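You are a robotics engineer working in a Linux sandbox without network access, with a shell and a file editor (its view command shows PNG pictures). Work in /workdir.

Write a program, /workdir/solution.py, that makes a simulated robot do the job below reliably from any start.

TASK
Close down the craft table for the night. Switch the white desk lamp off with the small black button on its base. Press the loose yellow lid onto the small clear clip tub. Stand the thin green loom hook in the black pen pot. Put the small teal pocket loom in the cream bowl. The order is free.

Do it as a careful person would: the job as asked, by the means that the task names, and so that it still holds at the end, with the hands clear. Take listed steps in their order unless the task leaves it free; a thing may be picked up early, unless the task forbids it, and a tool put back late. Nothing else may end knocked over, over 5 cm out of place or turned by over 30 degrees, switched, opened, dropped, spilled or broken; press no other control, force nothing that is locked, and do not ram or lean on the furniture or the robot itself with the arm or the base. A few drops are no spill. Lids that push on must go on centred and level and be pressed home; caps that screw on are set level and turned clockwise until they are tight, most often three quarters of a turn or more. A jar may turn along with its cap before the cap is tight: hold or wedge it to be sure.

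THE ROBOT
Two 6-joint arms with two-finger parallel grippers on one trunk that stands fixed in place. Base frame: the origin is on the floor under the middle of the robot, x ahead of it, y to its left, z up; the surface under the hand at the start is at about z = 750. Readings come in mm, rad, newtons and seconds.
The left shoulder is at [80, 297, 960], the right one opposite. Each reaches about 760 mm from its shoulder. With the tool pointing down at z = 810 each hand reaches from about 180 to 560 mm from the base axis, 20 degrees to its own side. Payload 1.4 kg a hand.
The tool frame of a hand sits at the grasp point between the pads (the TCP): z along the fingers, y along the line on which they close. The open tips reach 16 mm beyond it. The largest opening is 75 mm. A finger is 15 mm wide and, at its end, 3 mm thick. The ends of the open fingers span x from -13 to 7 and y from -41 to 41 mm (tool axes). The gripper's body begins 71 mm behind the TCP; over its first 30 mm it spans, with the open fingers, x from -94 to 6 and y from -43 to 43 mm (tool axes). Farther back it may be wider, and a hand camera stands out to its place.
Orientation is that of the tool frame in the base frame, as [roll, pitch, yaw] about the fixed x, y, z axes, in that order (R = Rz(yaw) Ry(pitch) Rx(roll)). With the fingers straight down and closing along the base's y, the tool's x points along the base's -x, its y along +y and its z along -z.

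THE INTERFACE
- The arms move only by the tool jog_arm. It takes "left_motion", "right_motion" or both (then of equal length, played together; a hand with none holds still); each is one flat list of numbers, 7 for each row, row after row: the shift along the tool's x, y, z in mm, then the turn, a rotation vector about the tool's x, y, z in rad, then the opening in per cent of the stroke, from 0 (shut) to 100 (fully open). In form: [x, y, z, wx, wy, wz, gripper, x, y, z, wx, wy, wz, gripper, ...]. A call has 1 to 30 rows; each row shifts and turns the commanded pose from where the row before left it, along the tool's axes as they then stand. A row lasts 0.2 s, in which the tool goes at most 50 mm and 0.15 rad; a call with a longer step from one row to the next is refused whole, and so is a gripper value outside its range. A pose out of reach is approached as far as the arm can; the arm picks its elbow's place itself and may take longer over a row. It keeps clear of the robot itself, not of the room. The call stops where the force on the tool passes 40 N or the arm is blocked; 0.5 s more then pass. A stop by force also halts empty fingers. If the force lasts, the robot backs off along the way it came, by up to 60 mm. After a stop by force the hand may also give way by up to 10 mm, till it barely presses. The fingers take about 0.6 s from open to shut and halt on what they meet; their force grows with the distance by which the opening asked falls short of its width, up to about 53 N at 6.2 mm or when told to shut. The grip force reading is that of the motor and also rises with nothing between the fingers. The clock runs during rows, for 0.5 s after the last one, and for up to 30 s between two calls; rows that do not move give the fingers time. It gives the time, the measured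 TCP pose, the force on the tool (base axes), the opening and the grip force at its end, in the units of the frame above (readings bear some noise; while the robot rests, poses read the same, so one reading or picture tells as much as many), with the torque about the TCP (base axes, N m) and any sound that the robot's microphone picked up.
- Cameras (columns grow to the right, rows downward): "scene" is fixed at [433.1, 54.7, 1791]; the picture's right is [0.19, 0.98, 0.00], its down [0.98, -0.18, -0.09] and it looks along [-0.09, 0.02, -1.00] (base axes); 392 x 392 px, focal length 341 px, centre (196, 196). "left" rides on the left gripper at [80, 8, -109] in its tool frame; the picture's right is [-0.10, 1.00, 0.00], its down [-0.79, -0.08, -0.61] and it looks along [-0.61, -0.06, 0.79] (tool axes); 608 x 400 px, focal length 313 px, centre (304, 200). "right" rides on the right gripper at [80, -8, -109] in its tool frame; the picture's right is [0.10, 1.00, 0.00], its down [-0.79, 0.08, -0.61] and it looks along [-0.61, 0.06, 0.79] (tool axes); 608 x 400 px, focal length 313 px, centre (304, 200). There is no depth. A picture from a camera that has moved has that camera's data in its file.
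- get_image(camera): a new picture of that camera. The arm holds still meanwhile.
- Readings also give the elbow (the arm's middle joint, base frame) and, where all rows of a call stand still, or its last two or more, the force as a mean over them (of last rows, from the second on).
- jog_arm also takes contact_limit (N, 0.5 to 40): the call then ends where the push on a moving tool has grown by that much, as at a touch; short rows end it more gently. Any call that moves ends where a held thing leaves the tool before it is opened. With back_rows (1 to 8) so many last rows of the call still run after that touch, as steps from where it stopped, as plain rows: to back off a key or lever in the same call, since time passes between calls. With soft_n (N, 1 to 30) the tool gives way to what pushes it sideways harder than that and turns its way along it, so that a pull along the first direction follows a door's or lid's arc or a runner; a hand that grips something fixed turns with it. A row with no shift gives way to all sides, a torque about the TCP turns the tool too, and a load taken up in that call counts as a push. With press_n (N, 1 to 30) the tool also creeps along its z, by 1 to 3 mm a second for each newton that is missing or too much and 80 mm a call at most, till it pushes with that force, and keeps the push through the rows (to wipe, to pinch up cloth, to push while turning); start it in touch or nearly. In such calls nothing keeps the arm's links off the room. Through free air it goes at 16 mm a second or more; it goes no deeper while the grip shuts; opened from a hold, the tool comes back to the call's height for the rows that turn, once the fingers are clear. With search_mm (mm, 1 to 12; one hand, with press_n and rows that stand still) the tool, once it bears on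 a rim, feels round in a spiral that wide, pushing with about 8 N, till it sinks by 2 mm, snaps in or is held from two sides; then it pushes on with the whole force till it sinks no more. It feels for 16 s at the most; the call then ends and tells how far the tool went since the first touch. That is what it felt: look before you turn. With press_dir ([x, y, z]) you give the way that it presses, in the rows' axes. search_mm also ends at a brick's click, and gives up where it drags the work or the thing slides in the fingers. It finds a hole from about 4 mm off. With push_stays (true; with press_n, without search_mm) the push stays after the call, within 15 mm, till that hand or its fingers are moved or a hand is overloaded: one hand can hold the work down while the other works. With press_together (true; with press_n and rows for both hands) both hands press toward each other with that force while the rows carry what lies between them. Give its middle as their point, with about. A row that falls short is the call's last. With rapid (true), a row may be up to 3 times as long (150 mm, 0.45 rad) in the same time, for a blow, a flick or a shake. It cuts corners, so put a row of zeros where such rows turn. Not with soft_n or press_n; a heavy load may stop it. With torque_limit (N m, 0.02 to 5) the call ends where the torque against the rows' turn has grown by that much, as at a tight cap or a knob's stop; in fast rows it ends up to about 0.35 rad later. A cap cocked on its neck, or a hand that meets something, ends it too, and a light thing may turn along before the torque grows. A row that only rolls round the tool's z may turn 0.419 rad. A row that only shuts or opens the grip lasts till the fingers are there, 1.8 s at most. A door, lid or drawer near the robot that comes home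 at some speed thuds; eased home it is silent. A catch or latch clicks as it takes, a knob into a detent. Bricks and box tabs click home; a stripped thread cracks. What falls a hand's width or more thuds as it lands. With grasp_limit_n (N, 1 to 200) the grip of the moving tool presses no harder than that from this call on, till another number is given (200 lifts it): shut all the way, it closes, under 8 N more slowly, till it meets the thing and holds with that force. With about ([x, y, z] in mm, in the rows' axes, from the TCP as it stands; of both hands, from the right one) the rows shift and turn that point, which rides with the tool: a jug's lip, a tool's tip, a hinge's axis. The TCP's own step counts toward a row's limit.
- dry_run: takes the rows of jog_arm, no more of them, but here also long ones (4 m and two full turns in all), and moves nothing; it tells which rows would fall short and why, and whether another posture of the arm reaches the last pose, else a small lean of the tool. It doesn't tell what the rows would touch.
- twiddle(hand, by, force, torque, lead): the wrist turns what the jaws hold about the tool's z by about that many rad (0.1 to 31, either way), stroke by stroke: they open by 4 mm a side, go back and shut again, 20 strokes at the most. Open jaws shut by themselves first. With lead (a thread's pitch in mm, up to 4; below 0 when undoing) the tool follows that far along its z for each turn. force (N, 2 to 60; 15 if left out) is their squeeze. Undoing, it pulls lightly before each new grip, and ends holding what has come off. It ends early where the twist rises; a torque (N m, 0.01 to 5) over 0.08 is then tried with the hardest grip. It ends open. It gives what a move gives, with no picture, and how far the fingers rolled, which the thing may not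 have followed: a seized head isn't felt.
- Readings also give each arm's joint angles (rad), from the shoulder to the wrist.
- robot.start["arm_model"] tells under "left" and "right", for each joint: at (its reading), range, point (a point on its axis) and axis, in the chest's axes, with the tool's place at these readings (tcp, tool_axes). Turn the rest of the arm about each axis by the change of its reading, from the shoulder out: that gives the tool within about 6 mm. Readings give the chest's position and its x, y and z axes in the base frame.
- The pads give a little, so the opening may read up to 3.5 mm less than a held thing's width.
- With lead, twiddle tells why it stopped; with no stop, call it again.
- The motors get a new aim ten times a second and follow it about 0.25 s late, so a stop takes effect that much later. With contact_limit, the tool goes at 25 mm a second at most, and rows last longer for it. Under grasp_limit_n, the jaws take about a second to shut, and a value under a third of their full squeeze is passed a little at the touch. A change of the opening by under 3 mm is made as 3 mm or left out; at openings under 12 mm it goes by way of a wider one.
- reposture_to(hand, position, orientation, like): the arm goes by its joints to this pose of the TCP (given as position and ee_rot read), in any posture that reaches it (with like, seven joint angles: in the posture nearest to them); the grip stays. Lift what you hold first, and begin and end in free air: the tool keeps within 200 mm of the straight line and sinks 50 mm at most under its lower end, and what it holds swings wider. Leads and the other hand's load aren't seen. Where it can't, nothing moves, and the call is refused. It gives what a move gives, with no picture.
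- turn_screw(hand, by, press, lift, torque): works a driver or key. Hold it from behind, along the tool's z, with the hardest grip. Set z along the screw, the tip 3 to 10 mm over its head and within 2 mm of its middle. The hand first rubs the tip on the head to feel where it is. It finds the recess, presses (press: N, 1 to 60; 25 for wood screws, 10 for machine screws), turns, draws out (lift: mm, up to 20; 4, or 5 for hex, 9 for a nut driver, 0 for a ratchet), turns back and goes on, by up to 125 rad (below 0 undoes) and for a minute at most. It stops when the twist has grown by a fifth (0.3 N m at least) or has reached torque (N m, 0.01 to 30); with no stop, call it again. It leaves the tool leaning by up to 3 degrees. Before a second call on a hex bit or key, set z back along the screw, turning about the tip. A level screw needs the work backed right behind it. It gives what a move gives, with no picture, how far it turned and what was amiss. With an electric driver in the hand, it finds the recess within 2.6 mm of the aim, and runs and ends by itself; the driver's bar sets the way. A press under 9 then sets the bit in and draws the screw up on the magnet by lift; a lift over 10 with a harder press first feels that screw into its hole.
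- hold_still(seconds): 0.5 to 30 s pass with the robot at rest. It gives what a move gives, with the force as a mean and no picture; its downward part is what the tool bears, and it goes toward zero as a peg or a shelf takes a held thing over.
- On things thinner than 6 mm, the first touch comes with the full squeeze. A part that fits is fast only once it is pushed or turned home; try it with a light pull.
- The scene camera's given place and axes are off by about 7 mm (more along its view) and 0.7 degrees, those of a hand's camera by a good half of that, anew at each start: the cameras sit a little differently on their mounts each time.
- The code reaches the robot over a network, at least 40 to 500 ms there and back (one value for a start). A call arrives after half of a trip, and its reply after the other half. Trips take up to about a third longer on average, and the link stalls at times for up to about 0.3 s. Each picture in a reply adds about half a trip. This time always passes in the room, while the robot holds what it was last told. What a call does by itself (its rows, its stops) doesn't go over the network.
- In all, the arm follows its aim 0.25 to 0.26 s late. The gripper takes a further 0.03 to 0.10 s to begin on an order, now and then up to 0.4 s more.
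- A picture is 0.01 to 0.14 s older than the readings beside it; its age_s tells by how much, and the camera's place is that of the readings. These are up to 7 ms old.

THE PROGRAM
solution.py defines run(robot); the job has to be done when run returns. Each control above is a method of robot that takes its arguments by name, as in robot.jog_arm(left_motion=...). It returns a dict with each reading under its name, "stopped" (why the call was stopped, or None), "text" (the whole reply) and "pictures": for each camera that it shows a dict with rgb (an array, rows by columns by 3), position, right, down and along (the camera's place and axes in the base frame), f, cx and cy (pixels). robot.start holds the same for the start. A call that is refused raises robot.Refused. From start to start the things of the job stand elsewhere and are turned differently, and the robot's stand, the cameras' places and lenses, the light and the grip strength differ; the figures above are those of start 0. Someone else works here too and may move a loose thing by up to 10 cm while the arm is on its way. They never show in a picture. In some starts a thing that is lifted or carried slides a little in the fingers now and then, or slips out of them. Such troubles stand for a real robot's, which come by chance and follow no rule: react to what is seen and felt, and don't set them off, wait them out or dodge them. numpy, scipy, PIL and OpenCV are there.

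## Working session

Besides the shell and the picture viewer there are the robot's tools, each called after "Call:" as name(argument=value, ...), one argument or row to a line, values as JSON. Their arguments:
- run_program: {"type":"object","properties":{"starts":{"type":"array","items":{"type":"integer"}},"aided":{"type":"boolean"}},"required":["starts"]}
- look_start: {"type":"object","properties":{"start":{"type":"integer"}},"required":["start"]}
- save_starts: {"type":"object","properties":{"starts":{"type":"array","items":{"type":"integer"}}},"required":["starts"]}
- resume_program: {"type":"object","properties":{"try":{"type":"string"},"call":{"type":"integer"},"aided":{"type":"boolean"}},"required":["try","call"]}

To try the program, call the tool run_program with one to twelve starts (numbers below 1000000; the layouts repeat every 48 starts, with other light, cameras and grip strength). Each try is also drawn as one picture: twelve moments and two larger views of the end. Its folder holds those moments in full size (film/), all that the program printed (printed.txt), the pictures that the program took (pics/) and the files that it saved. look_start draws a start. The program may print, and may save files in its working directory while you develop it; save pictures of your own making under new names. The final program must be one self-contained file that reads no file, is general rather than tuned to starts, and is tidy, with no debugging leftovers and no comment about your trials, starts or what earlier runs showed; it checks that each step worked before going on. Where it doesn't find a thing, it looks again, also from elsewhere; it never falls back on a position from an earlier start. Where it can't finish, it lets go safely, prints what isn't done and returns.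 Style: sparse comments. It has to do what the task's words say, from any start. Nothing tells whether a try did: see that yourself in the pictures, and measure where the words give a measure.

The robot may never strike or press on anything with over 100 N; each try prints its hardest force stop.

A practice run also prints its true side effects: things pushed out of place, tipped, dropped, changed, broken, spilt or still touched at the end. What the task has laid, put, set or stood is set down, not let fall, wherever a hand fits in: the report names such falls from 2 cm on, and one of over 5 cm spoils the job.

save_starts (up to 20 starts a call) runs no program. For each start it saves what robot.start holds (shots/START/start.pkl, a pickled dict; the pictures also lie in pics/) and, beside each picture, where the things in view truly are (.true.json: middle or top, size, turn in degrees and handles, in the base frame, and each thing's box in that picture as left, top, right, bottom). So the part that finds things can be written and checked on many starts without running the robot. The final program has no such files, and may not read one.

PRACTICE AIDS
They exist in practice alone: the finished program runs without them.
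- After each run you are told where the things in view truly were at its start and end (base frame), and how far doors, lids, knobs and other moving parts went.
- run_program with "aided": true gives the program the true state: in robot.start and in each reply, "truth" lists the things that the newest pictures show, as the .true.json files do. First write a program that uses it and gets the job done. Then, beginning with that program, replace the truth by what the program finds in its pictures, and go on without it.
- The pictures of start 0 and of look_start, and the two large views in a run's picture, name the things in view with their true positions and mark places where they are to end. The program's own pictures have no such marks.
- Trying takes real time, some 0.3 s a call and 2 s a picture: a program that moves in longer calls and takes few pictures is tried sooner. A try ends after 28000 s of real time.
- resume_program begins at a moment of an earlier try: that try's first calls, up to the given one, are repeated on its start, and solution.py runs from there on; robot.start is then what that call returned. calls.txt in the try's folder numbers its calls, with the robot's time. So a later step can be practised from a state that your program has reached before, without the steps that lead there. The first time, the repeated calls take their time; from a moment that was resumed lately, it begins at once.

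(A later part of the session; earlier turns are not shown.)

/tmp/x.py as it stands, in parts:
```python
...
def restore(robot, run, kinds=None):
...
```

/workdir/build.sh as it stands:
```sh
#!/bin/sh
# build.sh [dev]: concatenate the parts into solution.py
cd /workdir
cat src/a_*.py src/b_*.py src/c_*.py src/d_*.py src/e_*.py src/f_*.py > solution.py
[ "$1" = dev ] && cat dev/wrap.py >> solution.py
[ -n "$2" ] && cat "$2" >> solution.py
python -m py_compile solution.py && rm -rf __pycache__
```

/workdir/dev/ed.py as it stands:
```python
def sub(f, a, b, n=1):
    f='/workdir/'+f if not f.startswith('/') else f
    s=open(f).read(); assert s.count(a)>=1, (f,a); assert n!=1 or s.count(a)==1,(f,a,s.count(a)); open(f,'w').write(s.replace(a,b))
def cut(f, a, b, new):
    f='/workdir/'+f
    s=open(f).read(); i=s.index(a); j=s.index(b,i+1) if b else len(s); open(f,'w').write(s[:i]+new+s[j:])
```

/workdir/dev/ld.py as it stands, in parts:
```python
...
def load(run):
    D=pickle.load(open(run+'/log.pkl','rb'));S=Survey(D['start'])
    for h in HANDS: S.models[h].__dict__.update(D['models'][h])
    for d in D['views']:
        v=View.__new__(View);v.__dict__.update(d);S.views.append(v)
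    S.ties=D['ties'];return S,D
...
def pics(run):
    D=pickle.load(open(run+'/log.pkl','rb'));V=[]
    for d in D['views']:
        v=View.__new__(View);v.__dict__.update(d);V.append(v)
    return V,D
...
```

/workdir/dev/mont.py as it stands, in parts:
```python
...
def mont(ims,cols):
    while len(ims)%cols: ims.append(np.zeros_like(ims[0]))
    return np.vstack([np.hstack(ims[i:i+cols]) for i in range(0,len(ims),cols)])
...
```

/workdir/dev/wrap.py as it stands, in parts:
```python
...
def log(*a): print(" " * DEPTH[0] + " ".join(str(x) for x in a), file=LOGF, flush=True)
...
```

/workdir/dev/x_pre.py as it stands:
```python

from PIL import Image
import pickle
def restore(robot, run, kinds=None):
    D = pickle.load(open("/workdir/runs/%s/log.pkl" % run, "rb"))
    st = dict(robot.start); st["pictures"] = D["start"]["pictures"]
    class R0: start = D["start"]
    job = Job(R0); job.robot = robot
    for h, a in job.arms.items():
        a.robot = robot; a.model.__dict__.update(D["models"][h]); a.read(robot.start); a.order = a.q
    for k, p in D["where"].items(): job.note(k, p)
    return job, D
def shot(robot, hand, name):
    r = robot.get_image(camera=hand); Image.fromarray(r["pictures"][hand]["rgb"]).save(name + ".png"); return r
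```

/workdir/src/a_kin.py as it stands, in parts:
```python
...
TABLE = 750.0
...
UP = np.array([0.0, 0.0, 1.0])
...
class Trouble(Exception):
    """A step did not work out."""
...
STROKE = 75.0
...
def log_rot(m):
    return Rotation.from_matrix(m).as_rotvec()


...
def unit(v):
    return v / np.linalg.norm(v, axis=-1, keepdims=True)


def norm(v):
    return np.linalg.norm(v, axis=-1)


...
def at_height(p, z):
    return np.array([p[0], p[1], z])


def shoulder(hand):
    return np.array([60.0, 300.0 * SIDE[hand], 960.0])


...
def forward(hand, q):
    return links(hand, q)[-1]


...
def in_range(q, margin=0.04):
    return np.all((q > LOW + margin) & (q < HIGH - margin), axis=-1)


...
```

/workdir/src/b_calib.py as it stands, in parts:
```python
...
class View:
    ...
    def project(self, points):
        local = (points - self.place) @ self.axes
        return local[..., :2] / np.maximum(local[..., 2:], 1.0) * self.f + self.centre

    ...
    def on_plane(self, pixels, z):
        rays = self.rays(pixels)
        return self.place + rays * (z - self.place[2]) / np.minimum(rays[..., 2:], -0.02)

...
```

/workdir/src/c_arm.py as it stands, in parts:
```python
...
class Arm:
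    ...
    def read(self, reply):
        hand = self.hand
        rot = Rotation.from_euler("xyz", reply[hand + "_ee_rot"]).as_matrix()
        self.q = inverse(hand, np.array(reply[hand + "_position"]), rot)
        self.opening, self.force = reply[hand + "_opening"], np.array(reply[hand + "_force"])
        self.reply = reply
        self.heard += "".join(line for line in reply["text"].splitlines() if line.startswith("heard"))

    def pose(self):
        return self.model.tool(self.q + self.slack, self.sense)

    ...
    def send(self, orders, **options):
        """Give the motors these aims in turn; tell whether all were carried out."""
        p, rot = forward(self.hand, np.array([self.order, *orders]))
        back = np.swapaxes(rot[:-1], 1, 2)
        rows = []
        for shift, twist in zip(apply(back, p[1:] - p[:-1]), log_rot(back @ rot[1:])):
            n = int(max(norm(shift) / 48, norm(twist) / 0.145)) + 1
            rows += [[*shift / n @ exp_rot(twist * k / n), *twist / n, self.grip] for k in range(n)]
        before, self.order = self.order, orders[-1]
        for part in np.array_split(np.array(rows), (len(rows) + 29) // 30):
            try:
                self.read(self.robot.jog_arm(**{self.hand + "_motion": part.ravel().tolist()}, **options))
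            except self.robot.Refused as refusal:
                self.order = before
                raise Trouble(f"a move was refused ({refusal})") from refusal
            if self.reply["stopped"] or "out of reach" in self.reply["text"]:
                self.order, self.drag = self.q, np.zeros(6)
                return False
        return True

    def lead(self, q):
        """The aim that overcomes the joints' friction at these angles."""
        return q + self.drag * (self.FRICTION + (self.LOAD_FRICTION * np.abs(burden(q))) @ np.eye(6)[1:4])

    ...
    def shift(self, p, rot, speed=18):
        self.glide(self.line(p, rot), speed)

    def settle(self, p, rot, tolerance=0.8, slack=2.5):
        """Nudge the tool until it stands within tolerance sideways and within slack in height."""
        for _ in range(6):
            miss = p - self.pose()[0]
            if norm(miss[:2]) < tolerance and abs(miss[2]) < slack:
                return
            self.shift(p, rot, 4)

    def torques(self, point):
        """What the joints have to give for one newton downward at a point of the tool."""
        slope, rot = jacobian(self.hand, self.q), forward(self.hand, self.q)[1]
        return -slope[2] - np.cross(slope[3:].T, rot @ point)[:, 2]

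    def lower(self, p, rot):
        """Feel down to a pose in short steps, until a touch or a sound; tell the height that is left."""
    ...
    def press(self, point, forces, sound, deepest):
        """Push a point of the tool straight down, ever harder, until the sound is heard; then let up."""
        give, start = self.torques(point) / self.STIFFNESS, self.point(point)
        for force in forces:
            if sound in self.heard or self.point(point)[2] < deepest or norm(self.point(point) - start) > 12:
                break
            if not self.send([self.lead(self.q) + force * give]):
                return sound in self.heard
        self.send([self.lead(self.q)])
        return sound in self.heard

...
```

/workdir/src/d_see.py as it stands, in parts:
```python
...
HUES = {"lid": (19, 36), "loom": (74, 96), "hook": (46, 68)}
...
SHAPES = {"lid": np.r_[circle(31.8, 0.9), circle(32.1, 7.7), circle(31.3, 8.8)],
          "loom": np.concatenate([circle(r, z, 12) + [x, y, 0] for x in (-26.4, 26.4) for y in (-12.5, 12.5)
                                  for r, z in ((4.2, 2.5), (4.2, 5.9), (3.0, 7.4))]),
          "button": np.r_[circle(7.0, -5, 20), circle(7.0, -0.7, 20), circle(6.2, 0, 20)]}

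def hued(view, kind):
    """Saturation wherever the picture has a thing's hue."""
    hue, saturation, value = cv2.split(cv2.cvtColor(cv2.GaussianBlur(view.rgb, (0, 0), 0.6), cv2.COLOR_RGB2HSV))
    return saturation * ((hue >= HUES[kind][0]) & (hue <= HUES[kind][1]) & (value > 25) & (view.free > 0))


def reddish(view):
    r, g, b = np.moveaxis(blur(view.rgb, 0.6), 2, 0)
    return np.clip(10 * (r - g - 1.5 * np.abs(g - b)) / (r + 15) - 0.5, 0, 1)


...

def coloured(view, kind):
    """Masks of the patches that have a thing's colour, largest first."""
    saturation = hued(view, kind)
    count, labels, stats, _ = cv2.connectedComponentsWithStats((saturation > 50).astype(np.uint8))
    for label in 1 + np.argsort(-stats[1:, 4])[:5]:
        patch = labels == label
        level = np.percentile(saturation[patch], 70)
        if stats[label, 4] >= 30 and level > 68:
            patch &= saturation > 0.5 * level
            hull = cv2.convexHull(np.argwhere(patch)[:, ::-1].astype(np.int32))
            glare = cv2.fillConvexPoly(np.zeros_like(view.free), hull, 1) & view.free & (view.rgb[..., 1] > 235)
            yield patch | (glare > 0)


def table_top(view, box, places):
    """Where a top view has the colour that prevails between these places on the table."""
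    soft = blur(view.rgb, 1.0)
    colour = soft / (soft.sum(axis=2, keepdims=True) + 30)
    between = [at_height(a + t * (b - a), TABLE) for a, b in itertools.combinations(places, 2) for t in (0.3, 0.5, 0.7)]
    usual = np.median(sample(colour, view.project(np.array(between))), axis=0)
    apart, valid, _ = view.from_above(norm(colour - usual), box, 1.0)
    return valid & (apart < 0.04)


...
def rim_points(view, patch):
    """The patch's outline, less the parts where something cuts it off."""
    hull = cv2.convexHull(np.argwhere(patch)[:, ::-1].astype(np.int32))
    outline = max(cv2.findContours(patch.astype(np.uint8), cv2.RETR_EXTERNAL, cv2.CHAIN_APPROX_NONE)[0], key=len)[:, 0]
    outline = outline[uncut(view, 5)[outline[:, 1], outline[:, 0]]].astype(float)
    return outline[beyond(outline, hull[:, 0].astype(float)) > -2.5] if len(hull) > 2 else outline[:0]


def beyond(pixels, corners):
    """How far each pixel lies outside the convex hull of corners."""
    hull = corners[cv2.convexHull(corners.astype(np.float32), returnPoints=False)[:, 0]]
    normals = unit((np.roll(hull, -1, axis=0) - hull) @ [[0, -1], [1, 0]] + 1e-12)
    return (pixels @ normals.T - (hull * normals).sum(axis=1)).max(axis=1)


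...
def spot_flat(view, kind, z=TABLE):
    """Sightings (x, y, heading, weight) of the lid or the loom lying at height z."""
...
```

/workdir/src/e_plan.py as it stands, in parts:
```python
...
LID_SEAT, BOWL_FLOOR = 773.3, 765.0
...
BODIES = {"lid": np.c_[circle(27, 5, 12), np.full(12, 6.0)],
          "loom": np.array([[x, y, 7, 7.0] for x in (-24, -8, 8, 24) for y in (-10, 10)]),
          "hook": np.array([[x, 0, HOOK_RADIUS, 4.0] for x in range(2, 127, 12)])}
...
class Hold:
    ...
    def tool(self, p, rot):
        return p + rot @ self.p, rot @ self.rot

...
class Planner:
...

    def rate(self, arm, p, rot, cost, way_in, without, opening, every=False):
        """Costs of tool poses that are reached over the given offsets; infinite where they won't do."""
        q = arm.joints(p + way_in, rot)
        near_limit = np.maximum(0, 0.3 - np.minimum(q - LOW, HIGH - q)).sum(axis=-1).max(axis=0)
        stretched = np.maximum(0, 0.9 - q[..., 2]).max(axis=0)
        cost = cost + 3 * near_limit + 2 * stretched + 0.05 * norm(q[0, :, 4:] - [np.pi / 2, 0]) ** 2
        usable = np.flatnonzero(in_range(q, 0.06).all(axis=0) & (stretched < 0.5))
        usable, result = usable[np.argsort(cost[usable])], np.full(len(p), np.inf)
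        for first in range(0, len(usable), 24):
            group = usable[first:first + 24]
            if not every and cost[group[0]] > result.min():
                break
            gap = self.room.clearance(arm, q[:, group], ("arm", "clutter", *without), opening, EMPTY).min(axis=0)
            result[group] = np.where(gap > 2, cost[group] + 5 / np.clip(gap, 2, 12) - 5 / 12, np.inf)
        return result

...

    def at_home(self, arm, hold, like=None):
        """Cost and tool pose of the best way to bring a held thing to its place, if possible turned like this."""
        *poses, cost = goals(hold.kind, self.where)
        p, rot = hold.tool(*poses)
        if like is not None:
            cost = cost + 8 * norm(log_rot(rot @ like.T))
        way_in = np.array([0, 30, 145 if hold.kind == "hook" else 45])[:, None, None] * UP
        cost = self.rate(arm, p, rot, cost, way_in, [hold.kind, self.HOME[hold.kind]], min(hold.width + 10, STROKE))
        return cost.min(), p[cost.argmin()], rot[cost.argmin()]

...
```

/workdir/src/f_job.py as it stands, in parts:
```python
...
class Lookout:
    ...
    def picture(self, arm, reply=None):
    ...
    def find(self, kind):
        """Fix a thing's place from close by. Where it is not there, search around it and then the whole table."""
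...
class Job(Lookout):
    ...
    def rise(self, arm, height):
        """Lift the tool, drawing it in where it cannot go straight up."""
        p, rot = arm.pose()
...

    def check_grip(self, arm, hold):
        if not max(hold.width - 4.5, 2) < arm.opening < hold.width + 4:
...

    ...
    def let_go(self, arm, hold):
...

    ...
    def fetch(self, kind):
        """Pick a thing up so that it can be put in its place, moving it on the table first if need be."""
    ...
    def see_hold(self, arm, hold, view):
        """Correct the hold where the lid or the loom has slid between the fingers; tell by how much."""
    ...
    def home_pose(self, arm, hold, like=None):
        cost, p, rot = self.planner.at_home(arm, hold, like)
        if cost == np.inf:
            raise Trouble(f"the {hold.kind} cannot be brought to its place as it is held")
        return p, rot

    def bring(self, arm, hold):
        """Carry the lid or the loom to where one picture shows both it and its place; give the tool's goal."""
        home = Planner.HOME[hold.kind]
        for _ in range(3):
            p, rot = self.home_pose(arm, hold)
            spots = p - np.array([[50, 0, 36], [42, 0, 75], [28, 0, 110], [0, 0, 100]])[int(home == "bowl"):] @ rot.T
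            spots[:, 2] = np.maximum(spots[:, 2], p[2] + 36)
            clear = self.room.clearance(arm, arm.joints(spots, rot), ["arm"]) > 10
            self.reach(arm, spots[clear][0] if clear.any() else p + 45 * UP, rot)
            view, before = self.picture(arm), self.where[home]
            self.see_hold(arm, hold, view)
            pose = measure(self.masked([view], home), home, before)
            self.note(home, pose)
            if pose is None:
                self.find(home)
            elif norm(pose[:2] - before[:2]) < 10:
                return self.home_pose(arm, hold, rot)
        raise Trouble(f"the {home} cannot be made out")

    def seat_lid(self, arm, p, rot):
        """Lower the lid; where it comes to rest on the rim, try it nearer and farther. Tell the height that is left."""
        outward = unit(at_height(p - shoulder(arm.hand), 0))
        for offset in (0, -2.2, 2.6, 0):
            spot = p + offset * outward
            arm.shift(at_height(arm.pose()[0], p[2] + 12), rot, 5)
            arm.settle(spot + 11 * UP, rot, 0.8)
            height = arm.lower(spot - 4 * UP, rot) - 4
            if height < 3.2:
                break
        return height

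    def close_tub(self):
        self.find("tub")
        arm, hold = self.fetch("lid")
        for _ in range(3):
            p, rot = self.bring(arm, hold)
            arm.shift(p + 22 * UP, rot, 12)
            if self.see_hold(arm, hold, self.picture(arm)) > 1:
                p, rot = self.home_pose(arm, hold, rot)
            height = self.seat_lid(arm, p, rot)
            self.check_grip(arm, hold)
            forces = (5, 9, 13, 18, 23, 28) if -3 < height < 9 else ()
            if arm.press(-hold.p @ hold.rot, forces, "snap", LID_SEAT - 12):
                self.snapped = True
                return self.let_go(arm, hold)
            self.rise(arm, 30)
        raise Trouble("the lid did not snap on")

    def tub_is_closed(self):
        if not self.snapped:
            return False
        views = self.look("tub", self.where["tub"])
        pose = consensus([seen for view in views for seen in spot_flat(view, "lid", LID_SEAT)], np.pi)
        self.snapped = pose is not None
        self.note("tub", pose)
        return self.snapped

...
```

```bash
cd /workdir; grep -B6 "TROUBLE the lid is not" runs/027_start35/log.txt | sed -E 's/ +/ /g' | cut -c1-160 | head -14; sed -n '/^def fit_outline/,/^def spot_hook/p' src/d_see.py
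```

```text
 => [left, Hold(lid [-4.1 0. 17.4] tilt 36), 22, None] 0.1s
 pick(left, Hold(lid [-4.1 0. 17.4] tilt 36), 22) #61
 mv#62 r t142 [ 249. -360.8 983.8] F [3. 0.7 1.3] o75.1 g0 lag [ 1 -11 11 -2 7 -2]
 mv#63 l t144 [448.2 152. 823.2] F [0.9 0.5 1.2] o75.1 g0 lag [ 2 12 8 -14 5 -1]
 pic 20 left ties 6 slack [ 0.1 0.5 0.4 1. -0.7 0.2]
 measure([view], lid, [485.61 140.55 0.26], [485.61 140.55 0.26]) #64
 TROUBLE the lid is not where it was
 TROUBLE the lid is not where it was
--
 fetch(lid, arr(24, 3)) #68
 => [left, Hold(lid [-4.1 0. 17.4] tilt 36), 2, None] 0.1s
 pick(left, Hold(lid [-4.1 0. 17.4] tilt 36), 2) #68
 mv#69 l t158 [454. 156.2 823.1] F [ 5.7 -0.9 -2.1] o75.1 g0 lag [ -4 -14 9 -9 -4 -7]
 pic 23 left ties 6 slack [-0.6 -0.6 0.5 0.7 -0.3 -0. ]
def fit_outline(view, patch, shape, guess, spread):
    """The parameters at which the solid shape(parameters) looks like the patch, with a weight; or None."""
    points = rim_points(view, patch)
    if len(points) < 20:
        return None

    def misfit(x):
        return np.r_[beyond(points, view.project(shape(guess + x[1:] * spread))) - 0.2 * x[0], x]

    fit = least_squares(misfit, np.zeros(len(guess) + 1), loss="soft_l1", f_scale=0.7, max_nfev=30)
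    found = guess + fit.x[1:] * spread
    hull = cv2.convexHull(np.round(np.clip(view.project(shape(found)), -3000, 3000)).astype(np.int32))
    seen = cv2.fillConvexPoly(np.zeros_like(view.free), hull, 1) & view.free > 0
    area = max(cv2.contourArea(hull), 1)
    share, overlap = seen.sum() / area, (seen & patch).sum() / (seen | patch).sum()
    error = np.percentile(np.abs(fit.fun[:len(points)]), 70)
    good = overlap > 0.7 and share > 0.3 and error < 0.6 + 0.012 * np.sqrt(area) and abs(fit.x[0]) < 8
    return (found, min(share, 1) ** 3 * area) if good else None


def spot_flat(view, kind, z=TABLE):
    """Sightings (x, y, heading, weight) of the lid or the loom lying at height z."""
    for patch in coloured(view, kind):
        spots = view.on_plane(np.argwhere(patch)[:, ::-1], z + 6)[:, :2]
        (x, y), (a, b), angle = cv2.minAreaRect(spots.astype(np.float32))
        if not 25 < max(a, b) < 110 or min(a, b) < 15:
            continue
        angle = angle * DEG + (a < b) * np.pi / 2
        fits = [fit_outline(view, patch, lambda p: SHAPES[kind] @ turn(2, p[2]).T + [p[0], p[1], z],
                            np.array([x, y, angle + extra]), np.array([30, 30, 1.0 * (kind == "loom")]))
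                for extra in ([0, np.pi / 2] if kind == "loom" and max(a, b) < 58 else [0])]
        yield from ([*fit[0], fit[1]] for fit in fits if fit)


def rods(view, origin, normal):
    """Green rods as they would lie in a plane: their two ends, the thick one first, and which are cut off."""
    clear, chroma = uncut(view, 7), np.ptp(view.rgb, axis=2) / (view.rgb.max(axis=2) + 10.0)
    for patch in coloured(view, "hook"):
        rays = view.rays(np.argwhere(patch)[:, ::-1])
        if np.abs(unit(rays) @ normal).min() < 0.25:
            continue
        points = view.place + rays * ((origin - view.place) @ normal / (rays @ normal))[:, None]
        weight = chroma[patch] * norm(points - view.place) ** 2
        middle = np.average(points, axis=0, weights=weight)
        axes = np.linalg.svd((points - middle) * np.sqrt(weight)[:, None], full_matrices=False)[2]
        along, across = axes[:2] @ (points - middle).T
        low, high = along.min(), along.max()
        if 35 < high - low < HOOK_LENGTH + 12 and 0.9 < across.std() < 4.5:
            thick_first = weight[along < low + 0.2 * (high - low)].sum() > weight[along > high - 0.2 * (high - low)].sum()
            cut = np.array([not clear[patch][end].all() for end in (along < low + 4, along > high - 4)])
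            order = [0, 1] if thick_first else [1, 0]
            yield (middle + np.outer([low, high], axes[0]))[order], cut[order]


def spot_hook(view, near=None):
```

```bash
cd /workdir; cat > /tmp/a.py <<'E'
exec(open('dev/ld.py').read())
V,D=pics('runs/027_start35')
ims=[]
for k in (19,20):
    v=V[k]; im=v.rgb[...,::-1].copy()
    for patch in coloured(v,'lid'):
        pts=rim_points(v,patch); print(k,patch.sum(),len(pts))
        for q in pts: im[int(round(q[1])),int(round(q[0]))]=(0,0,255)
        spots = v.on_plane(np.argwhere(patch)[:, ::-1], TABLE + 6)[:, :2]; print(cv2.minAreaRect(spots.astype(np.float32)))
    print(list(spot_flat(v,'lid')))
    im[v.free==0]//=2
    ims.append(cv2.resize(im[60:260,170:450],None,fx=2.4,fy=2.4,interpolation=cv2.INTER_CUBIC))
cv2.imwrite('dev/m.png',np.hstack(ims))
E
python /tmp/a.py; sed -n '/^def rim_points/,/^def fit_outline/p' src/d_see.py
```

```text
19 2724 165
((486.13946533203125, 139.59344482421875), (68.33189392089844, 65.90232849121094), 21.574331283569336)
19 1339 193
((493.38311767578125, -25.265464782714844), (12.906538963317871, 124.6572036743164), 64.6989517211914)
[[np.float64(486.5792324039805), np.float64(139.68305088630456), np.float64(0.3765431148142993), 2612.0]]
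20 4256 230
((483.04046630859375, 145.99093627929688), (71.73095703125, 56.785301208496094), 19.564990997314453)
20 1119 220
((569.7267456054688, -242.57278442382812), (13.188153266906738, 509.8830261230469), 29.16375732421875)
20 1050 161
((2539.64501953125, -3811.146240234375), (248.142333984375, 7018.5517578125), 30.780654907226562)
20 189 73
((492.7581481933594, 116.78433227539062), (42.83335876464844, 12.118813514709473), 7.128427505493164)
[]
def rim_points(view, patch):
    """The patch's outline, less the parts where something cuts it off."""
    hull = cv2.convexHull(np.argwhere(patch)[:, ::-1].astype(np.int32))
    outline = max(cv2.findContours(patch.astype(np.uint8), cv2.RETR_EXTERNAL, cv2.CHAIN_APPROX_NONE)[0], key=len)[:, 0]
    outline = outline[uncut(view, 5)[outline[:, 1], outline[:, 0]]].astype(float)
    return outline[beyond(outline, hull[:, 0].astype(float)) > -2.5] if len(hull) > 2 else outline[:0]


def beyond(pixels, corners):
    """How far each pixel lies outside the convex hull of corners."""
    hull = corners[cv2.convexHull(corners.astype(np.float32), returnPoints=False)[:, 0]]
    normals = unit((np.roll(hull, -1, axis=0) - hull) @ [[0, -1], [1, 0]] + 1e-12)
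    return (pixels @ normals.T - (hull * normals).sum(axis=1)).max(axis=1)


def fit_outline(view, patch, shape, guess, spread):
```

View /workdir/dev/m.png

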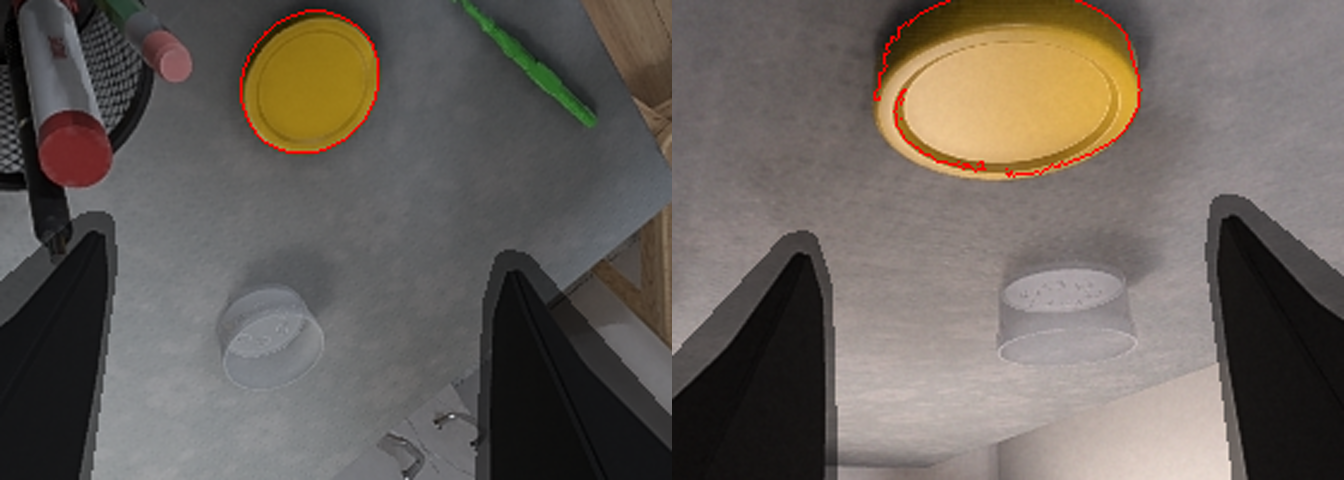

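```bash
cd /workdir; cp src/d_see.py /tmp/d_old.py; python - <<'E'
exec(open('/workdir/dev/ed.py').read())
cut('src/d_see.py','def hued(view, kind):','def reddish','''def hued(view, kind, leeway=0):
    """Saturation wherever the picture has a thing's hue."""
    hue, saturation, value = cv2.split(cv2.cvtColor(cv2.GaussianBlur(view.rgb, (0, 0), 0.6), cv2.COLOR_RGB2HSV))
    low, high = HUES[kind]
    return saturation * ((hue >= low - leeway) & (hue <= high + leeway) & (value > 25) & (view.free > 0))


''')
cut('src/d_see.py','def coloured(view, kind):','def table_top','''def coloured(view, kind):
    """Masks of the patches that have a thing's colour, with their sheen and glare, largest first."""
    saturation, green = hued(view, kind), view.rgb[..., 1]
    _, labels, stats, _ = cv2.connectedComponentsWithStats((saturation > 50).astype(np.uint8))
    for label in 1 + np.argsort(-stats[1:, 4])[:5]:
        patch = labels == label
        level = np.percentile(saturation[patch], 70)
        if stats[label, 4] >= 30 and level > 68:
            patch &= saturation > 0.5 * level
            corners = cv2.convexHull(np.argwhere(patch)[:, ::-1].astype(np.int32))
            hull = cv2.fillConvexPoly(np.zeros_like(view.free), corners, 1) & view.free
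            near = cv2.dilate(hull, np.ones((13, 13), np.uint8)) > 0
            sheen = near & (hued(view, kind, 6) > max(0.33 * level, 50)) & (green > 1.15 * np.median(green[patch]))
            yield patch | sheen | (hull > 0) & (green > 235)


''')
E
cat > dev/cmpcol.py <<'E'
exec(open('dev/ld.py').read())
new=coloured; ns=dict(globals()); src=open('/tmp/d_old.py').read(); exec(src[src.index('def coloured'):src.index('def table_top')],ns); old=ns['coloured']
res={'lid':[], 'loom':[]}
for d in sorted(glob.glob('runs/01[578]*')+glob.glob('runs/02[67]*')):
    V,D=pics(d)
    for i,v in enumerate(V[:60]):
        if len(v.load) or i<14: continue
        for kind in res:
            out=[]
            for f in (old,new):
                coloured=f; out.append(sorted(spot_flat(v,kind),key=lambda s:-s[3])[:1])
            if out[0] or out[1]: res[kind].append((d[5:],i,*out))
for kind,R in res.items():
    both=np.array([np.array(a[0][:2])-b[0][:2] for _,_,a,b in R if a and b])
    print(kind,len(both),'shift',np.round(np.percentile(norm(both),[50,90,99,100]),2).tolist(),'lost',[(d,i) for d,i,a,b in R if not b],'won',[(d,i) for d,i,a,b in R if not a])
E
export OPENBLAS_NUM_THREADS=1; time python dev/cmpcol.py
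```

```text
lid 226 shift [0.0, 0.0, 0.12, 0.39] lost [] won [('027_start35', 20), ('027_start35', 23), ('027_start35', 26), ('027_start35', 29)]
loom 336 shift [0.0, 0.12, 0.53, 1.81] lost [('018_start31', 43)] won [('015_start7', 15), ('017_start23', 28), ('018_start26', 33), ('018_start28', 42), ('026_start7', 15), ('027_start7', 15)]
real	0m43.247s
user	0m44.516s
sys	0m3.870s
```

```bash
cd /workdir; grep -n -A4 " press(.*snap" runs/026_start7/log.txt | sed -E 's/ +/ /g' | cut -c1-150 | head -6; python - <<'E'
exec(open('/workdir/dev/ed.py').read())
sub('src/c_arm.py','n = int(max(norm(shift) / 48, norm(twist) / 0.145)) + 1','n = int(max(norm(shift) / 48, norm(twist) / 0.145) / (3 if options.get("rapid") else 1)) + 1')
E
cat > dev/x_s.py <<'E'
def run(robot):
    job, D = restore(robot, "026_start7"); arm = job.arms["right" if robot.start["right_position"][2] < 850 else "left"]; arm.grip = 0.0
    np.set_printoptions(precision=1, suppress=True)
    m = [m for m in D["moves"] if norm(m[2] - arm.q) < 2e-3][-1]; arm.order = m[3]; print((1e3 * (arm.order - arm.q)).astype(int), norm(forward(arm.hand, arm.order)[0] - forward(arm.hand, arm.q)[0]))
    point = np.array([7.5, 0, 15.]); give = arm.torques(point) / arm.STIFFNESS; t0 = arm.point(point); r0 = arm.pose()[1]
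    def tell(tag): print(tag, arm.point(point) - t0, np.degrees(log_rot(arm.pose()[1] @ r0.T)), arm.force, arm.heard, [l for l in arm.reply["text"].split("\n") if not l.startswith(("left_", "right_", "chest"))])
    arm.send([arm.q + 20 * give, arm.q + 9 * give, arm.q + 4 * give], rapid=True); tell("jab")
    arm.send([arm.q]); tell("free")
    r = robot.get_image(camera=arm.hand); print([(t["name"], t["centre"]) for t in r["truth"] if t["name"] in ("lid", "clip tub")])
E
cat dev/x_pre.py dev/x_s.py > /tmp/x.py; ./build.sh no /tmp/x.py
```

```text
224: press(right, [ 6.74 0. 15.29], [5, 9, 13, 18, 23], snap, 761.30) #118
225- mv#119 r t195 [654.4 -61. 788.5] F [7. 3.5 3.1] o65.2 g25 lag [ -3 34 22 82 -11 -2]
226- mv#120 r t196 [652.8 -61.2 786.4] F [-5.6 -1.6 7.6] o65.2 g25 lag [ -3 65 45 138 -16 1]
227- mv#121 r t197 [659.8 -59.4 793.4] F [1.6 0.7 1.7] o65.2 g25 lag [0 0 0 0 0 0] >> stopped in row 1 (right hand): the arm was blocked; the commande
228- => False 7.0s
--
```

Call:
resume_program(
  try="026_start7",
  call=120,
  aided=true,
)

```text
start 7: the program ran to its end; ended at 198 s after 3 calls; force stops 0; side effects: clip tub/cap is still touched; picture: runs/028_start7/film.png
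truly, at the start (base frame, mm): desk lamp switch middle [745.0, -344.0, 772.0], slid to -0.0 (shut 0.0, open 2.0); clip tub middle [658.0, -60.0, 765.0], turned -131.0 degrees; spare loom hook middle [450.0, -30.0, 753.0], turned -36.0 degrees; pen pot top [255.0, -108.0, 754.0], turned -134.0 degrees; pocket loom middle [542.0, -155.0, 761.0], turned 88.0 degrees; sorting bowl top [396.0, -91.0, 757.0], turned -137.0 degrees; pencil middle [246.0, -78.0, 839.0], turned -72.0 degrees; pencil middle [264.0, -139.0, 839.0], turned 107.0 degrees; pen middle [227.0, -102.0, 825.0], turned -14.0 degrees; marker pen middle [268.0, -98.0, 821.0], turned -28.0 degrees; pen middle [282.0, -116.0, 825.0], turned 162.0 degrees; pen middle [235.0, -128.0, 825.0], turned 48.0 degrees; pen pot middle [255.0, -108.0, 799.0], turned -134.0 degrees; sorting bowl middle [396.0, -91.0, 769.0], turned -137.0 degrees; band drawer middle [404.0, -150.0, 651.0], slid to 0.0 (shut 0.0, open 280.0); peg loom middle [444.0, -561.0, 761.0], turned 36.0 degrees
truly, at the end (base frame, mm): clip tub middle [659.0, -58.0, 765.0], turned -132.0 degrees; spare loom hook middle [450.0, -30.0, 753.0], turned -36.0 degrees; pen pot top [255.0, -108.0, 754.0], turned -134.0 degrees; pocket loom middle [542.0, -155.0, 761.0], turned 88.0 degrees; sorting bowl top [396.0, -91.0, 757.0], turned -137.0 degrees; lid middle [659.0, -58.0, 778.0], turned -137.0 degrees; C-clip middle [646.0, -56.0, 755.0], turned 58.0 degrees; C-clip middle [650.0, -69.0, 755.0], turned 178.0 degrees; C-clip middle [654.0, -45.0, 755.0], turned -30.0 degrees; C-clip middle [663.0, -71.0, 755.0], turned 43.0 degrees; C-clip middle [664.0, -50.0, 755.0], turned 115.0 degrees; C-clip middle [672.0, -61.0, 755.0], turned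 -65.0 degrees; sorting bowl middle [396.0, -91.0, 769.0], turned -137.0 degrees; band drawer middle [404.0, -150.0, 651.0], slid to 0.0 (shut 0.0, open 280.0); desk lamp middle [802.0, -279.0, 978.0], turned 172.0 degrees; pen middle [282.0, -116.0, 825.0], turned 162.0 degrees
truly, parts that move: desk lamp switch slides from 0 (shut) to 2 (open) mm: -0 at the start, -0 to 0.7 on the way, -0 at the end; band drawer slides from 0 (shut) to 280 (open) mm: 0 at the start, 0 to 0 on the way, 0 at the end
[  0  69  41 135  -8   2] 91.28307027724321
jab [ 0.9 -0.3  0.2] [ 0.2 -0.4 -0. ] [-6.1 -2.5  4.7] heard: snap ['time_s: 197.0', "right joints allow a turn about the tool's z of: [1.92, -2.094]", 'heard: snap']
free [2.5 0.3 2.5] [ 0.4 -0.7 -0.2] [-1.8 -1.7  0. ] heard: snap ['time_s: 198.0', "right joints allow a turn about the tool's z of: [1.92, -2.094]"]
[('clip tub', [659.0, -58.0, 765.0]), ('lid', [659.0, -58.0, 778.0])]
```

```bash
cd /workdir; python - <<'E'
exec(open('/workdir/dev/ed.py').read())
cut('src/c_arm.py','            if not self.send([self.lead(self.q) + force * give]):','        self.send([self.lead(self.q)])\n        return sound in self.heard','''            order = self.lead(self.q) + force * give
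            # An aim that stays far from the tool makes the robot stop, so such a push is kept short.
            short = bool(norm(forward(self.hand, order)[0] - forward(self.hand, self.q)[0]) > 92)
            if not self.send([order, self.q + 8 * give][:1 + short], rapid=short):
                return sound in self.heard
''')
cut('src/f_job.py','    def seat_lid(self','    def tub_is_closed','''    def close_tub(self):
        self.find("tub")
        arm, hold = self.fetch("lid")
        # The lid tends to hang a little farther out than reckoned. Where it lands on the rim, it is tried anew.
        for offset, highest in (-1.2, 3.2), (-2.6, 3.2), (0.4, 3.2), (-1.2, 9), (-1.2, 9):
            p, rot = self.bring(arm, hold)
            arm.shift(p + 22 * UP, rot, 12)
            if self.see_hold(arm, hold, self.picture(arm)) > 1:
                p, rot = self.home_pose(arm, hold, rot)
            p = p + offset * unit(at_height(p - shoulder(arm.hand), 0))
            arm.shift(p + 11 * UP, rot, 5)
            arm.settle(p + 11 * UP, rot, 0.8)
            height = arm.lower(p - 4 * UP, rot) - 4
            self.check_grip(arm, hold)
            forces = (5, 9, 14, 19, 24, 29) if -3 < height < highest else ()
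            if arm.press(-hold.p @ hold.rot, forces, "snap", LID_SEAT - 12):
                self.snapped = True
                return self.let_go(arm, hold)
            self.rise(arm, 30)
        raise Trouble("the lid did not snap on")

''')
# planning keeps a reserve that the execution may use up
sub('src/e_plan.py','def rate(self, arm, p, rot, cost, way_in, without, opening, every=False):','def rate(self, arm, p, rot, cost, way_in, without, opening, every=False, reserve=1.0):')
sub('src/e_plan.py','usable = np.flatnonzero(in_range(q, 0.06).all(axis=0) & (stretched < 0.5))','usable = np.flatnonzero(in_range(q, 0.042 + 0.018 * reserve).all(axis=0) & (stretched < 0.65 - 0.15 * reserve))')
sub('src/e_plan.py','np.where(gap > 2, cost[group]','np.where(gap > 2 * reserve, cost[group]')
sub('src/e_plan.py','def at_home(self, arm, hold, like=None):','def at_home(self, arm, hold, like=None, reserve=1.0):')
sub('src/e_plan.py','''        cost = self.rate(arm, p, rot, cost, way_in, [hold.kind, self.HOME[hold.kind]], min(hold.width + 10, STROKE))
''','''        without, opening = [hold.kind, self.HOME[hold.kind]], min(hold.width + 10, STROKE)
        cost = self.rate(arm, p, rot, cost, way_in, without, opening, reserve=reserve)
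''')
sub('src/f_job.py','self.planner.at_home(arm, hold, like)','self.planner.at_home(arm, hold, like, reserve=0.0)')
sub('src/f_job.py','''        for _ in range(3):
            arm.settle(p + 10 * UP, rot, 1.5)
            arm.lower(p + 1.5 * UP, rot)
            if arm.heard or norm((arm.pose()[0] - p)[:2]) < 3:
                break
''','''        miss = np.zeros(3)
        for _ in range(3):
            arm.settle(p - 0.7 * miss + 10 * UP, rot, 1.5)
            arm.lower(p - 0.7 * miss + 1.5 * UP, rot)
            miss = at_height(arm.pose()[0] - p, 0)
            if arm.heard or norm(miss) < 3:
                break
''')
E
grep -n -A4 "^def in_range" src/a_kin.py; grep -n "^LOW\|^HIGH" src/a_kin.py; grep -n -B3 -A12 "TROUBLE the lid cannot" runs/026_start33/log.txt | sed -E 's/ +/ /g' | cut -c1-160 | head -24; grep -n -B14 "TROUBLE the loom has" runs/026_start35/log.txt | sed -E 's/ +/ /g' | cut -c1-160 | head -16
```

```text
135:def in_range(q, margin=0.04):
136-    return np.all((q > LOW + margin) & (q < HIGH - margin), axis=-1)
137-
138-
139-def jacobian(hand, q):
30:LOW = np.array([-2.583, -1.536, 0.035, -1.536, 0.035, -2.059])
31:HIGH = np.array([3.019, 2.059, 3.054, 1.536, 3.107, 2.059])
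155- mv#69 r t147 [661.2 -95.7 810.5] F [ 5.2 0.8 -2.2] o64.8 g24 lag [ -3 -15 -7 11 2 0]
156- => [right, Hold(lid [-4.9 0. 16.6] tilt 47)] 28.6s
157- bring(right, Hold(lid [-4.9 0. 16.6] tilt 47)) #69
158: TROUBLE the lid cannot be brought to its place as it is held
159: TROUBLE the lid cannot be brought to its place as it is held
160-recover() #69
161- mv#70 r t148 [660. -96.8 846.9] F [-1.1 -0.5 -3.5] o64.8 g24 lag [ -2 -20 -7 4 3 1]
162- set_down(right, Hold(lid [-4.9 0. 16.6] tilt 47), [663.78 -92.96 750. ], R(z=[0. 0. 1.])) #70
163- mv#71 r t150 [658.1 -95.2 809.6] F [ 0.1 -0.1 2.3] o64.8 g24 lag [ 0 15 4 -14 -2 -6]
164- mv#72 r t152 [660.1 -96. 780. ] F [-0.1 -0.4 1.5] o64.8 g24 lag [-4 22 -7 -3 -7 -4]
165- lower(right, [659.58 -95.57 766.59], R(z=[ 0.62 0.39 -0.68])) #72
166- mv#73 r t153 [659.6 -95.5 776.3] F [-7.2 -2.2 2.1] o64.8 g24 lag [ -3 18 -18 8 -6 5]
167- mv#74 r t154 [658.4 -96.2 771.7] F [-3.6 -0.9 1. ] o64.8 g24 lag [ -2 13 -1 -10 -3 5]
168- mv#75 r t155 [658.7 -94.9 769.4] F [ 2.7 0.6 -0.6] o64.8 g24 lag [ -1 13 0 -15 1 4]
169- mv#76 r t156 [661.9 -96.4 769.7] F [-7. -2.2 2.2] o64.8 g24 lag [-3 14 2 -9 1 -2]
170- mv#77 r t158 [659. -95.3 766.7] F [-1.3 -1.3 1.4] o64.8 g24 lag [ 1 11 7 -5 -1 0]
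171- => 0.12 5.7s
338- mv#170 r t294 [ 459.6 -139.2 909. ] F [-9.2 -3.6 -2.5] o74.5 g0 lag [-6 12 -8 6 6 8]
339- mv#171 r t297 [522.5 -68.2 848.2] F [3.6 1. 1.2] o74.5 g0 lag [ 4 -5 5 0 -9 -1]
340- pic 31 right ties 6 slack [-0.3 0.4 0.7 0.5 -0.6 -0.4]
341- => [view] 7.3s
342- measure([view], loom, [535.6 -55.99]) #172
343- => [538.86 -56.6 1.43] 0.0s
344- => True 7.3s
345- fetch(loom, arr(24, 3)) #172
346- => [right, Hold(loom [-3.2 0. 17.7] tilt 28), 0, None] 2.3s
347- pick(right, Hold(loom [-3.2 0. 17.7] tilt 28), 0) #172
348- mv#173 r t304 [532.6 -83.4 831.6] F [ 9.3 3.4 -0.6] o56.4 g0 lag [ -3 -23 10 -4 -9 -6]
349- pic 32 right ties 6 slack [ 0.4 0.4 -0.8 0.4 1.7 0.3]
350- measure([view], loom, [538.86 -56.6 1.43], [538.86 -56.6 1.43]) #174
351- => [ 614.76 -119.39 1.39] 0.0s
352: TROUBLE the loom has been moved
353: TROUBLE the loom has been moved
```

```bash
cd /workdir; grep -A3 "measure(.*loom" runs/026_start35/log.txt | grep "=> \[ *[0-9]" | tr -s ' ' | tr '\n' ' '; echo; for d in runs/01[578]* runs/026*; do grep -A1 "see_hold(.*loom" $d/log.txt | tr -s ' ' | grep -v "^--" | paste - - | sed -E "s/ see_hold\(//; s/, view\) #[0-9]*//; s|^|${d#runs/} |" ; done | awk '{print}' | cut -c1-130 | awk -F'FIT' '{n=split($2,a,","); if (a[n]+0>5) print}'; echo; grep -c "see_hold(.*loom" runs/01[578]*/log.txt runs/026*/log.txt | awk -F: '{s+=$2} END {print s}'
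```

```text
 => [535.6 -55.99 1.43] 0.3s  => [535.6 -55.99 1.43] 0.2s  => [538.86 -56.6 1.43] 0.0s  => [ 614.76 -119.39 1.39] 0.0s  => [ 614.65 -119.93 1.39] 0.0s  => [ 614.01 -121.44 1.4 ] 0.0s 
017_start23 left, Hold(loom [-5.3 0. 17.3] tilt 36)	 FIT [[-1.42 -0.83 -8.56], 15.92, 29.18]
018_start28 left, Hold(loom [-5.4 0. 16.3] tilt 42)	 FIT [[-1.03 -0.38 -7.07], 11.73, 23.78]
018_start31 right, Hold(loom [-3.9 0. 16.3] tilt 36)	 FIT [[-0.54 -0.14 -5.13], 9.29, 17.55]
026_start16 left, Hold(loom [ 0.4 0. 15.8] tilt 0)	 FIT [[ -3.49 0.32 -17.87], 22.98, 41.21]
026_start31 right, Hold(loom [-5. 0. 15.9] tilt 42)	 FIT [[-0.86 0.26 -8.04], 13.48, 27.21]
026_start35 right, Hold(loom [-5.2 0. 16.4] tilt 47)	 FIT [[ 2.58 0.46 -6.08], 8.57, 18.65]

29
```

```bash
cd /workdir; cat > /tmp/a.py <<'E'
exec(open('dev/ld.py').read())
ims=[]
for run in ('026_start16','026_start31','017_start23','026_start7','026_start8','026_start35'):
    V,D=pics('runs/'+run); L=open('runs/'+run+'/log.txt').read().split('\n')
    i=[i for i,l in enumerate(L) if 'see_hold' in l and 'loom' in l][0]; k=int(L[i-1].split()[1]); v=V[k]
    im=(255*(v.rgb[...,::-1]/255.)**0.7).astype(np.uint8).copy()
    for patch in list(coloured(v,'loom'))[:1]:
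        for q in rim_points(v,patch): im[int(q[1]),int(q[0])]=(0,0,255)
    ims.append(cv2.resize(im[60:290,190:420],None,fx=2,fy=2,interpolation=cv2.INTER_CUBIC))
cv2.imwrite('dev/m.png',mont(ims,3))
E
python /tmp/a.py
```

```text
(no output)
```

View /workdir/dev/m.png

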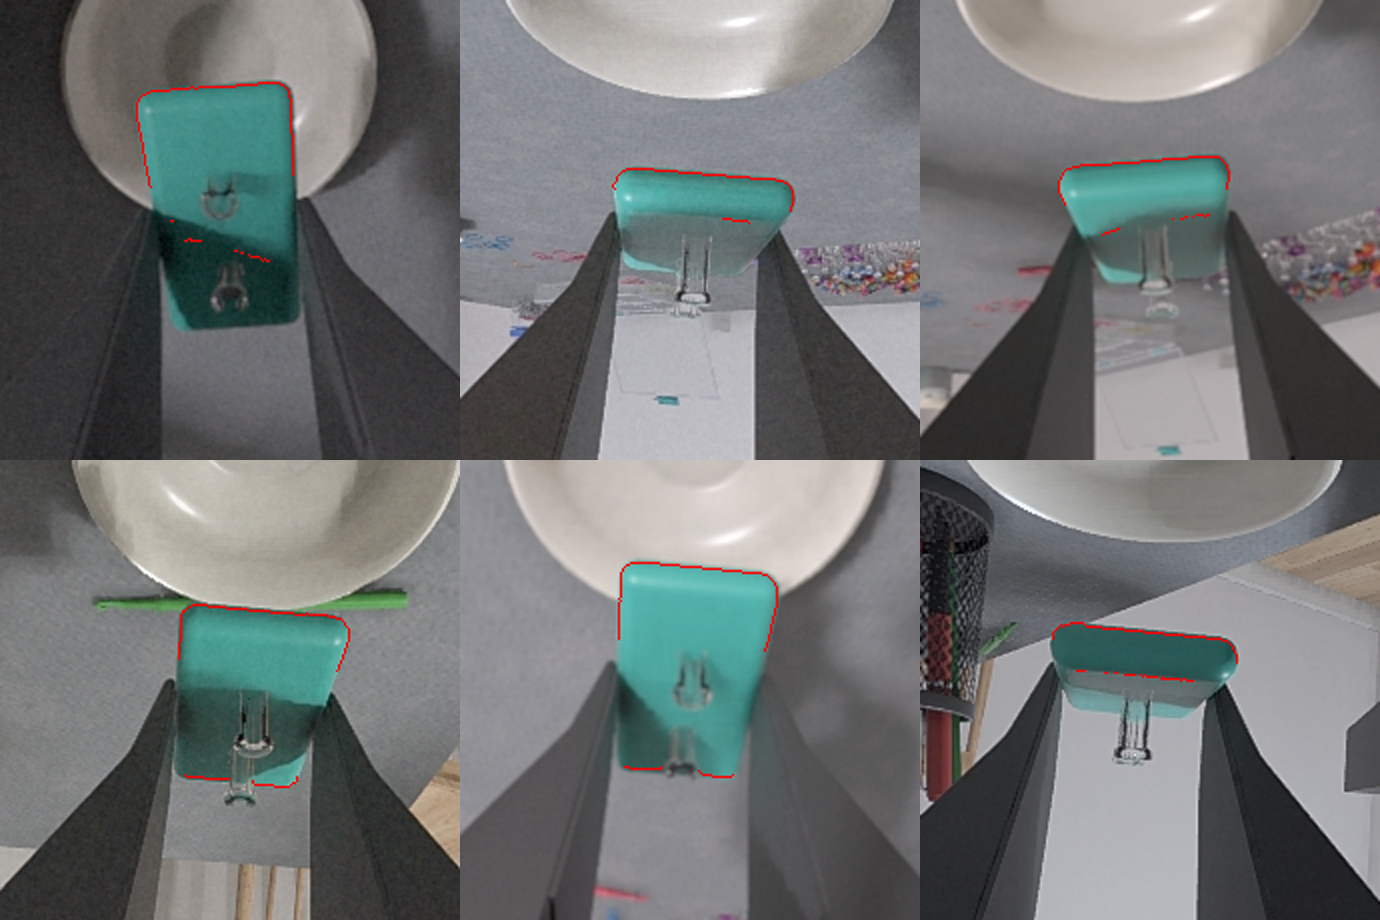

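```bash
cd /workdir; cat > dev/hs.py <<'E'
exec(open('dev/ld.py').read())
for run in sorted(glob.glob('runs/01[578]*')+glob.glob('runs/02[67]*')):
    V,D=pics(run); L=open(run+'/log.txt').read().split('\n'); out=[]
    for i,l in enumerate(L):
        if l.strip().startswith('see_hold'):
            kind='loom' if 'loom' in l else 'lid'; v=V[int(L[i-1].split()[1])]
            B=BODIES[kind][:,:3]; T=v.load[:,:3]
            R=Rotation.align_vectors(T-T.mean(0),B-B.mean(0))[0].as_matrix(); loc=(SHAPES[kind]-B.mean(0))@R.T+T.mean(0)
            px=v.project(v.tool[0]+loc@v.tool[1].T); patch=next(coloured(v,kind),None)
            if patch is None: out.append('none'); continue
            pts=rim_points(v,patch); b=beyond(pts,px) if len(pts) else np.array([99.])
            fit=L[i+1].split(',')[-1].strip(' ]') if 'FIT' in L[i+1] else 'X'
            out.append('%s %.1f/%.1f/%.1f(%s)'%(kind[:2],np.percentile(np.abs(b),60),np.percentile(b,30),np.percentile(b,95),fit[:4]))
    print(run[5:].replace('start',''),' '.join(out[:7]+out[7:][-1:]))
E
OPENBLAS_NUM_THREADS=1 python dev/hs.py
```

```text
015_11 li 1.1/0.5/2.0(FIT ) li 1.2/0.0/2.1(FIT ) lo 0.9/-0.8/1.1(FIT )
015_12 li 0.7/-0.4/1.7(FIT ) li 0.6/-0.3/1.4(FIT ) lo 0.7/-0.7/1.2(FIT )
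015_17 li 0.9/-0.9/0.9(FIT ) li 1.1/-1.1/1.5(FIT ) lo 2.6/-13.3/-0.1(FIT )
015_18 li 0.8/-0.6/1.5(FIT ) li 1.2/0.6/2.4(FIT ) lo 1.1/-1.3/0.2(FIT )
015_19 li 10.5/-7.6/12.9(FIT ) li 0.9/0.2/1.6(FIT ) lo 0.6/-0.7/0.5(FIT )
015_7 li 0.8/-0.8/1.0(FIT ) li 0.8/0.2/1.3(FIT ) li 8.8/6.9/11.7(FIT ) li 1.1/-1.2/1.2(FIT ) li 0.7/0.1/1.4(FIT ) lo 0.5/-0.6/0.9(FIT )
017_13 li 0.8/-0.8/1.1(2.02) li 1.1/-1.2/1.3(2.59) lo 0.9/-0.7/1.2(1.73)
017_14 li 1.6/-1.1/2.2(1.89) li 1.5/-0.9/1.7(2.48) lo 4.3/-4.3/4.5(4.28)
017_15 li 1.3/-0.9/1.7(1.19) li 1.1/-1.0/1.4(1.35) lo 2.3/-0.3/3.0(3.34)
017_16 li 1.6/-0.1/2.5(2.17) li 1.3/0.1/1.9(2.06) lo 0.7/-1.0/0.3(2.13)
017_20 li 2.8/-0.9/3.8(3.62) li 2.3/-0.9/3.4(3.57) lo 1.2/-1.3/1.4(2.27)
017_21 li 3.8/-0.9/5.1(4.43) li 2.5/-0.5/3.9(4.12) lo 1.6/-1.0/2.0(3.01)
017_23 li 4.4/-2.6/5.9(5.23) li 0.7/-0.4/1.0(5.38) lo 1.4/0.4/2.0(29.1)
017_24 li 1.3/-0.2/2.4(1.78) li 1.0/-0.1/2.1(1.48) lo 0.9/-1.0/0.9(2.09)
018_25 li 1.6/-1.0/2.1(2.30) li 1.3/-1.0/1.6(1.89) lo 0.9/0.1/1.7(1.36)
018_26 li 3.5/-1.1/4.6(4.58) li 2.9/-0.8/3.8(4.41) lo 2.7/-0.9/3.1(4.17)
018_27 li 1.1/0.6/1.8(1.70) li 0.8/0.0/2.0(0.73) lo 1.0/-1.4/0.9(1.97)
018_28 li 1.0/0.0/2.6(2.28) li 0.7/0.1/1.8(2.32) lo 0.5/-0.0/0.8(X) lo 2.7/0.8/3.0(23.7)
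018_29 li 2.3/-0.3/3.1(2.37) li 1.3/-0.2/2.4(2.21) lo 1.7/-1.9/0.8(2.04)
018_31 li 3.4/-3.5/4.3(3.63) li 3.5/-3.1/4.8(3.69) lo 3.5/2.5/4.6(17.5)
018_33 li 0.8/-0.7/1.0(2.17) li 1.9/-2.1/-1.0(3.06) li 1.9/-2.1/0.2(2.59) li 9.5/-11.2/-5.1(12.5) li 0.5/-0.4/1.0(12.6) li 3.1/0.4/4.4(13.2) li 0.8/-0.0/5.6(11.7) lo 1.1/-1.2/1.0(1.66)
018_35 li 0.8/-0.5/1.6(3.94) li 1.3/-0.7/2.4(3.32) li 1.0/-0.8/1.4(1.85) li 21.8/-23.2/-8.4(21.3) li 1.1/-1.4/0.2(21.9) li 1.4/-1.6/1.5(21.0) li 8.4/5.6/9.7(18.6) li 2.6/-1.5/3.4(3.24)
026_16 li 3.5/-2.3/5.3(4.21) li 2.7/-1.2/3.6(4.37) lo 5.3/-3.4/6.2(41.2)
026_31 li 2.5/-2.1/4.5(2.73) li 1.9/-1.8/3.1(1.95) li 4.6/2.4/8.1(9.65) li 1.6/-0.8/3.5(9.37) lo 3.1/2.4/3.5(27.2)
026_33 li 6.5/-6.9/4.4(6.79) li 1.1/-0.3/1.8(6.51) li 0.6/-0.6/1.0(6.94) li 0.4/-0.2/1.1(12.8) li 9.4/6.0/14.8(13.0) li 1.4/0.3/2.3(12.7) lo 1.0/-1.0/1.3(2.38)
026_35 li 2.4/-2.2/2.6(3.76) li 1.5/-1.3/1.9(1.90) li 1.1/-1.0/1.3(2.73) li 1.1/-1.0/1.4(1.27) lo 2.1/-2.6/2.3(18.6)
026_7 li 1.8/-1.3/2.4(2.60) li 1.5/-0.9/2.0(3.98) li 1.4/-1.7/1.0(2.72) li 2.1/-2.5/1.4(3.89) li 1.9/-0.2/2.7(3.35) li 1.4/-0.1/2.0(4.16) lo 2.3/-2.5/2.1(2.77)
026_8 li 3.2/-3.1/3.5(3.51) li 2.8/-3.1/2.8(3.38) lo 3.1/-1.6/3.7(3.81)
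027_14 li 1.2/0.5/1.9(2.08) li 0.8/0.2/1.3(1.14) li 1.4/-0.1/2.3(2.25) li 5.1/-3.1/7.2(7.55)
027_16 li 1.0/-0.6/1.4(2.11) li 2.2/-0.4/3.5(2.73) li 2.5/-2.7/2.0(3.35) li 0.9/0.2/1.6(1.91)
027_31 li 2.0/-1.7/2.9(5.71) li 1.5/-0.9/1.8(3.74) li 3.1/-3.6/2.7(4.82) li 1.8/-2.0/1.8(3.68)
027_35 
027_7 li 3.6/-3.8/3.6(4.16) li 1.4/-0.7/2.1(1.51) li 1.5/-0.4/2.3(1.58) li 5.7/-5.6/5.9(5.94)
```

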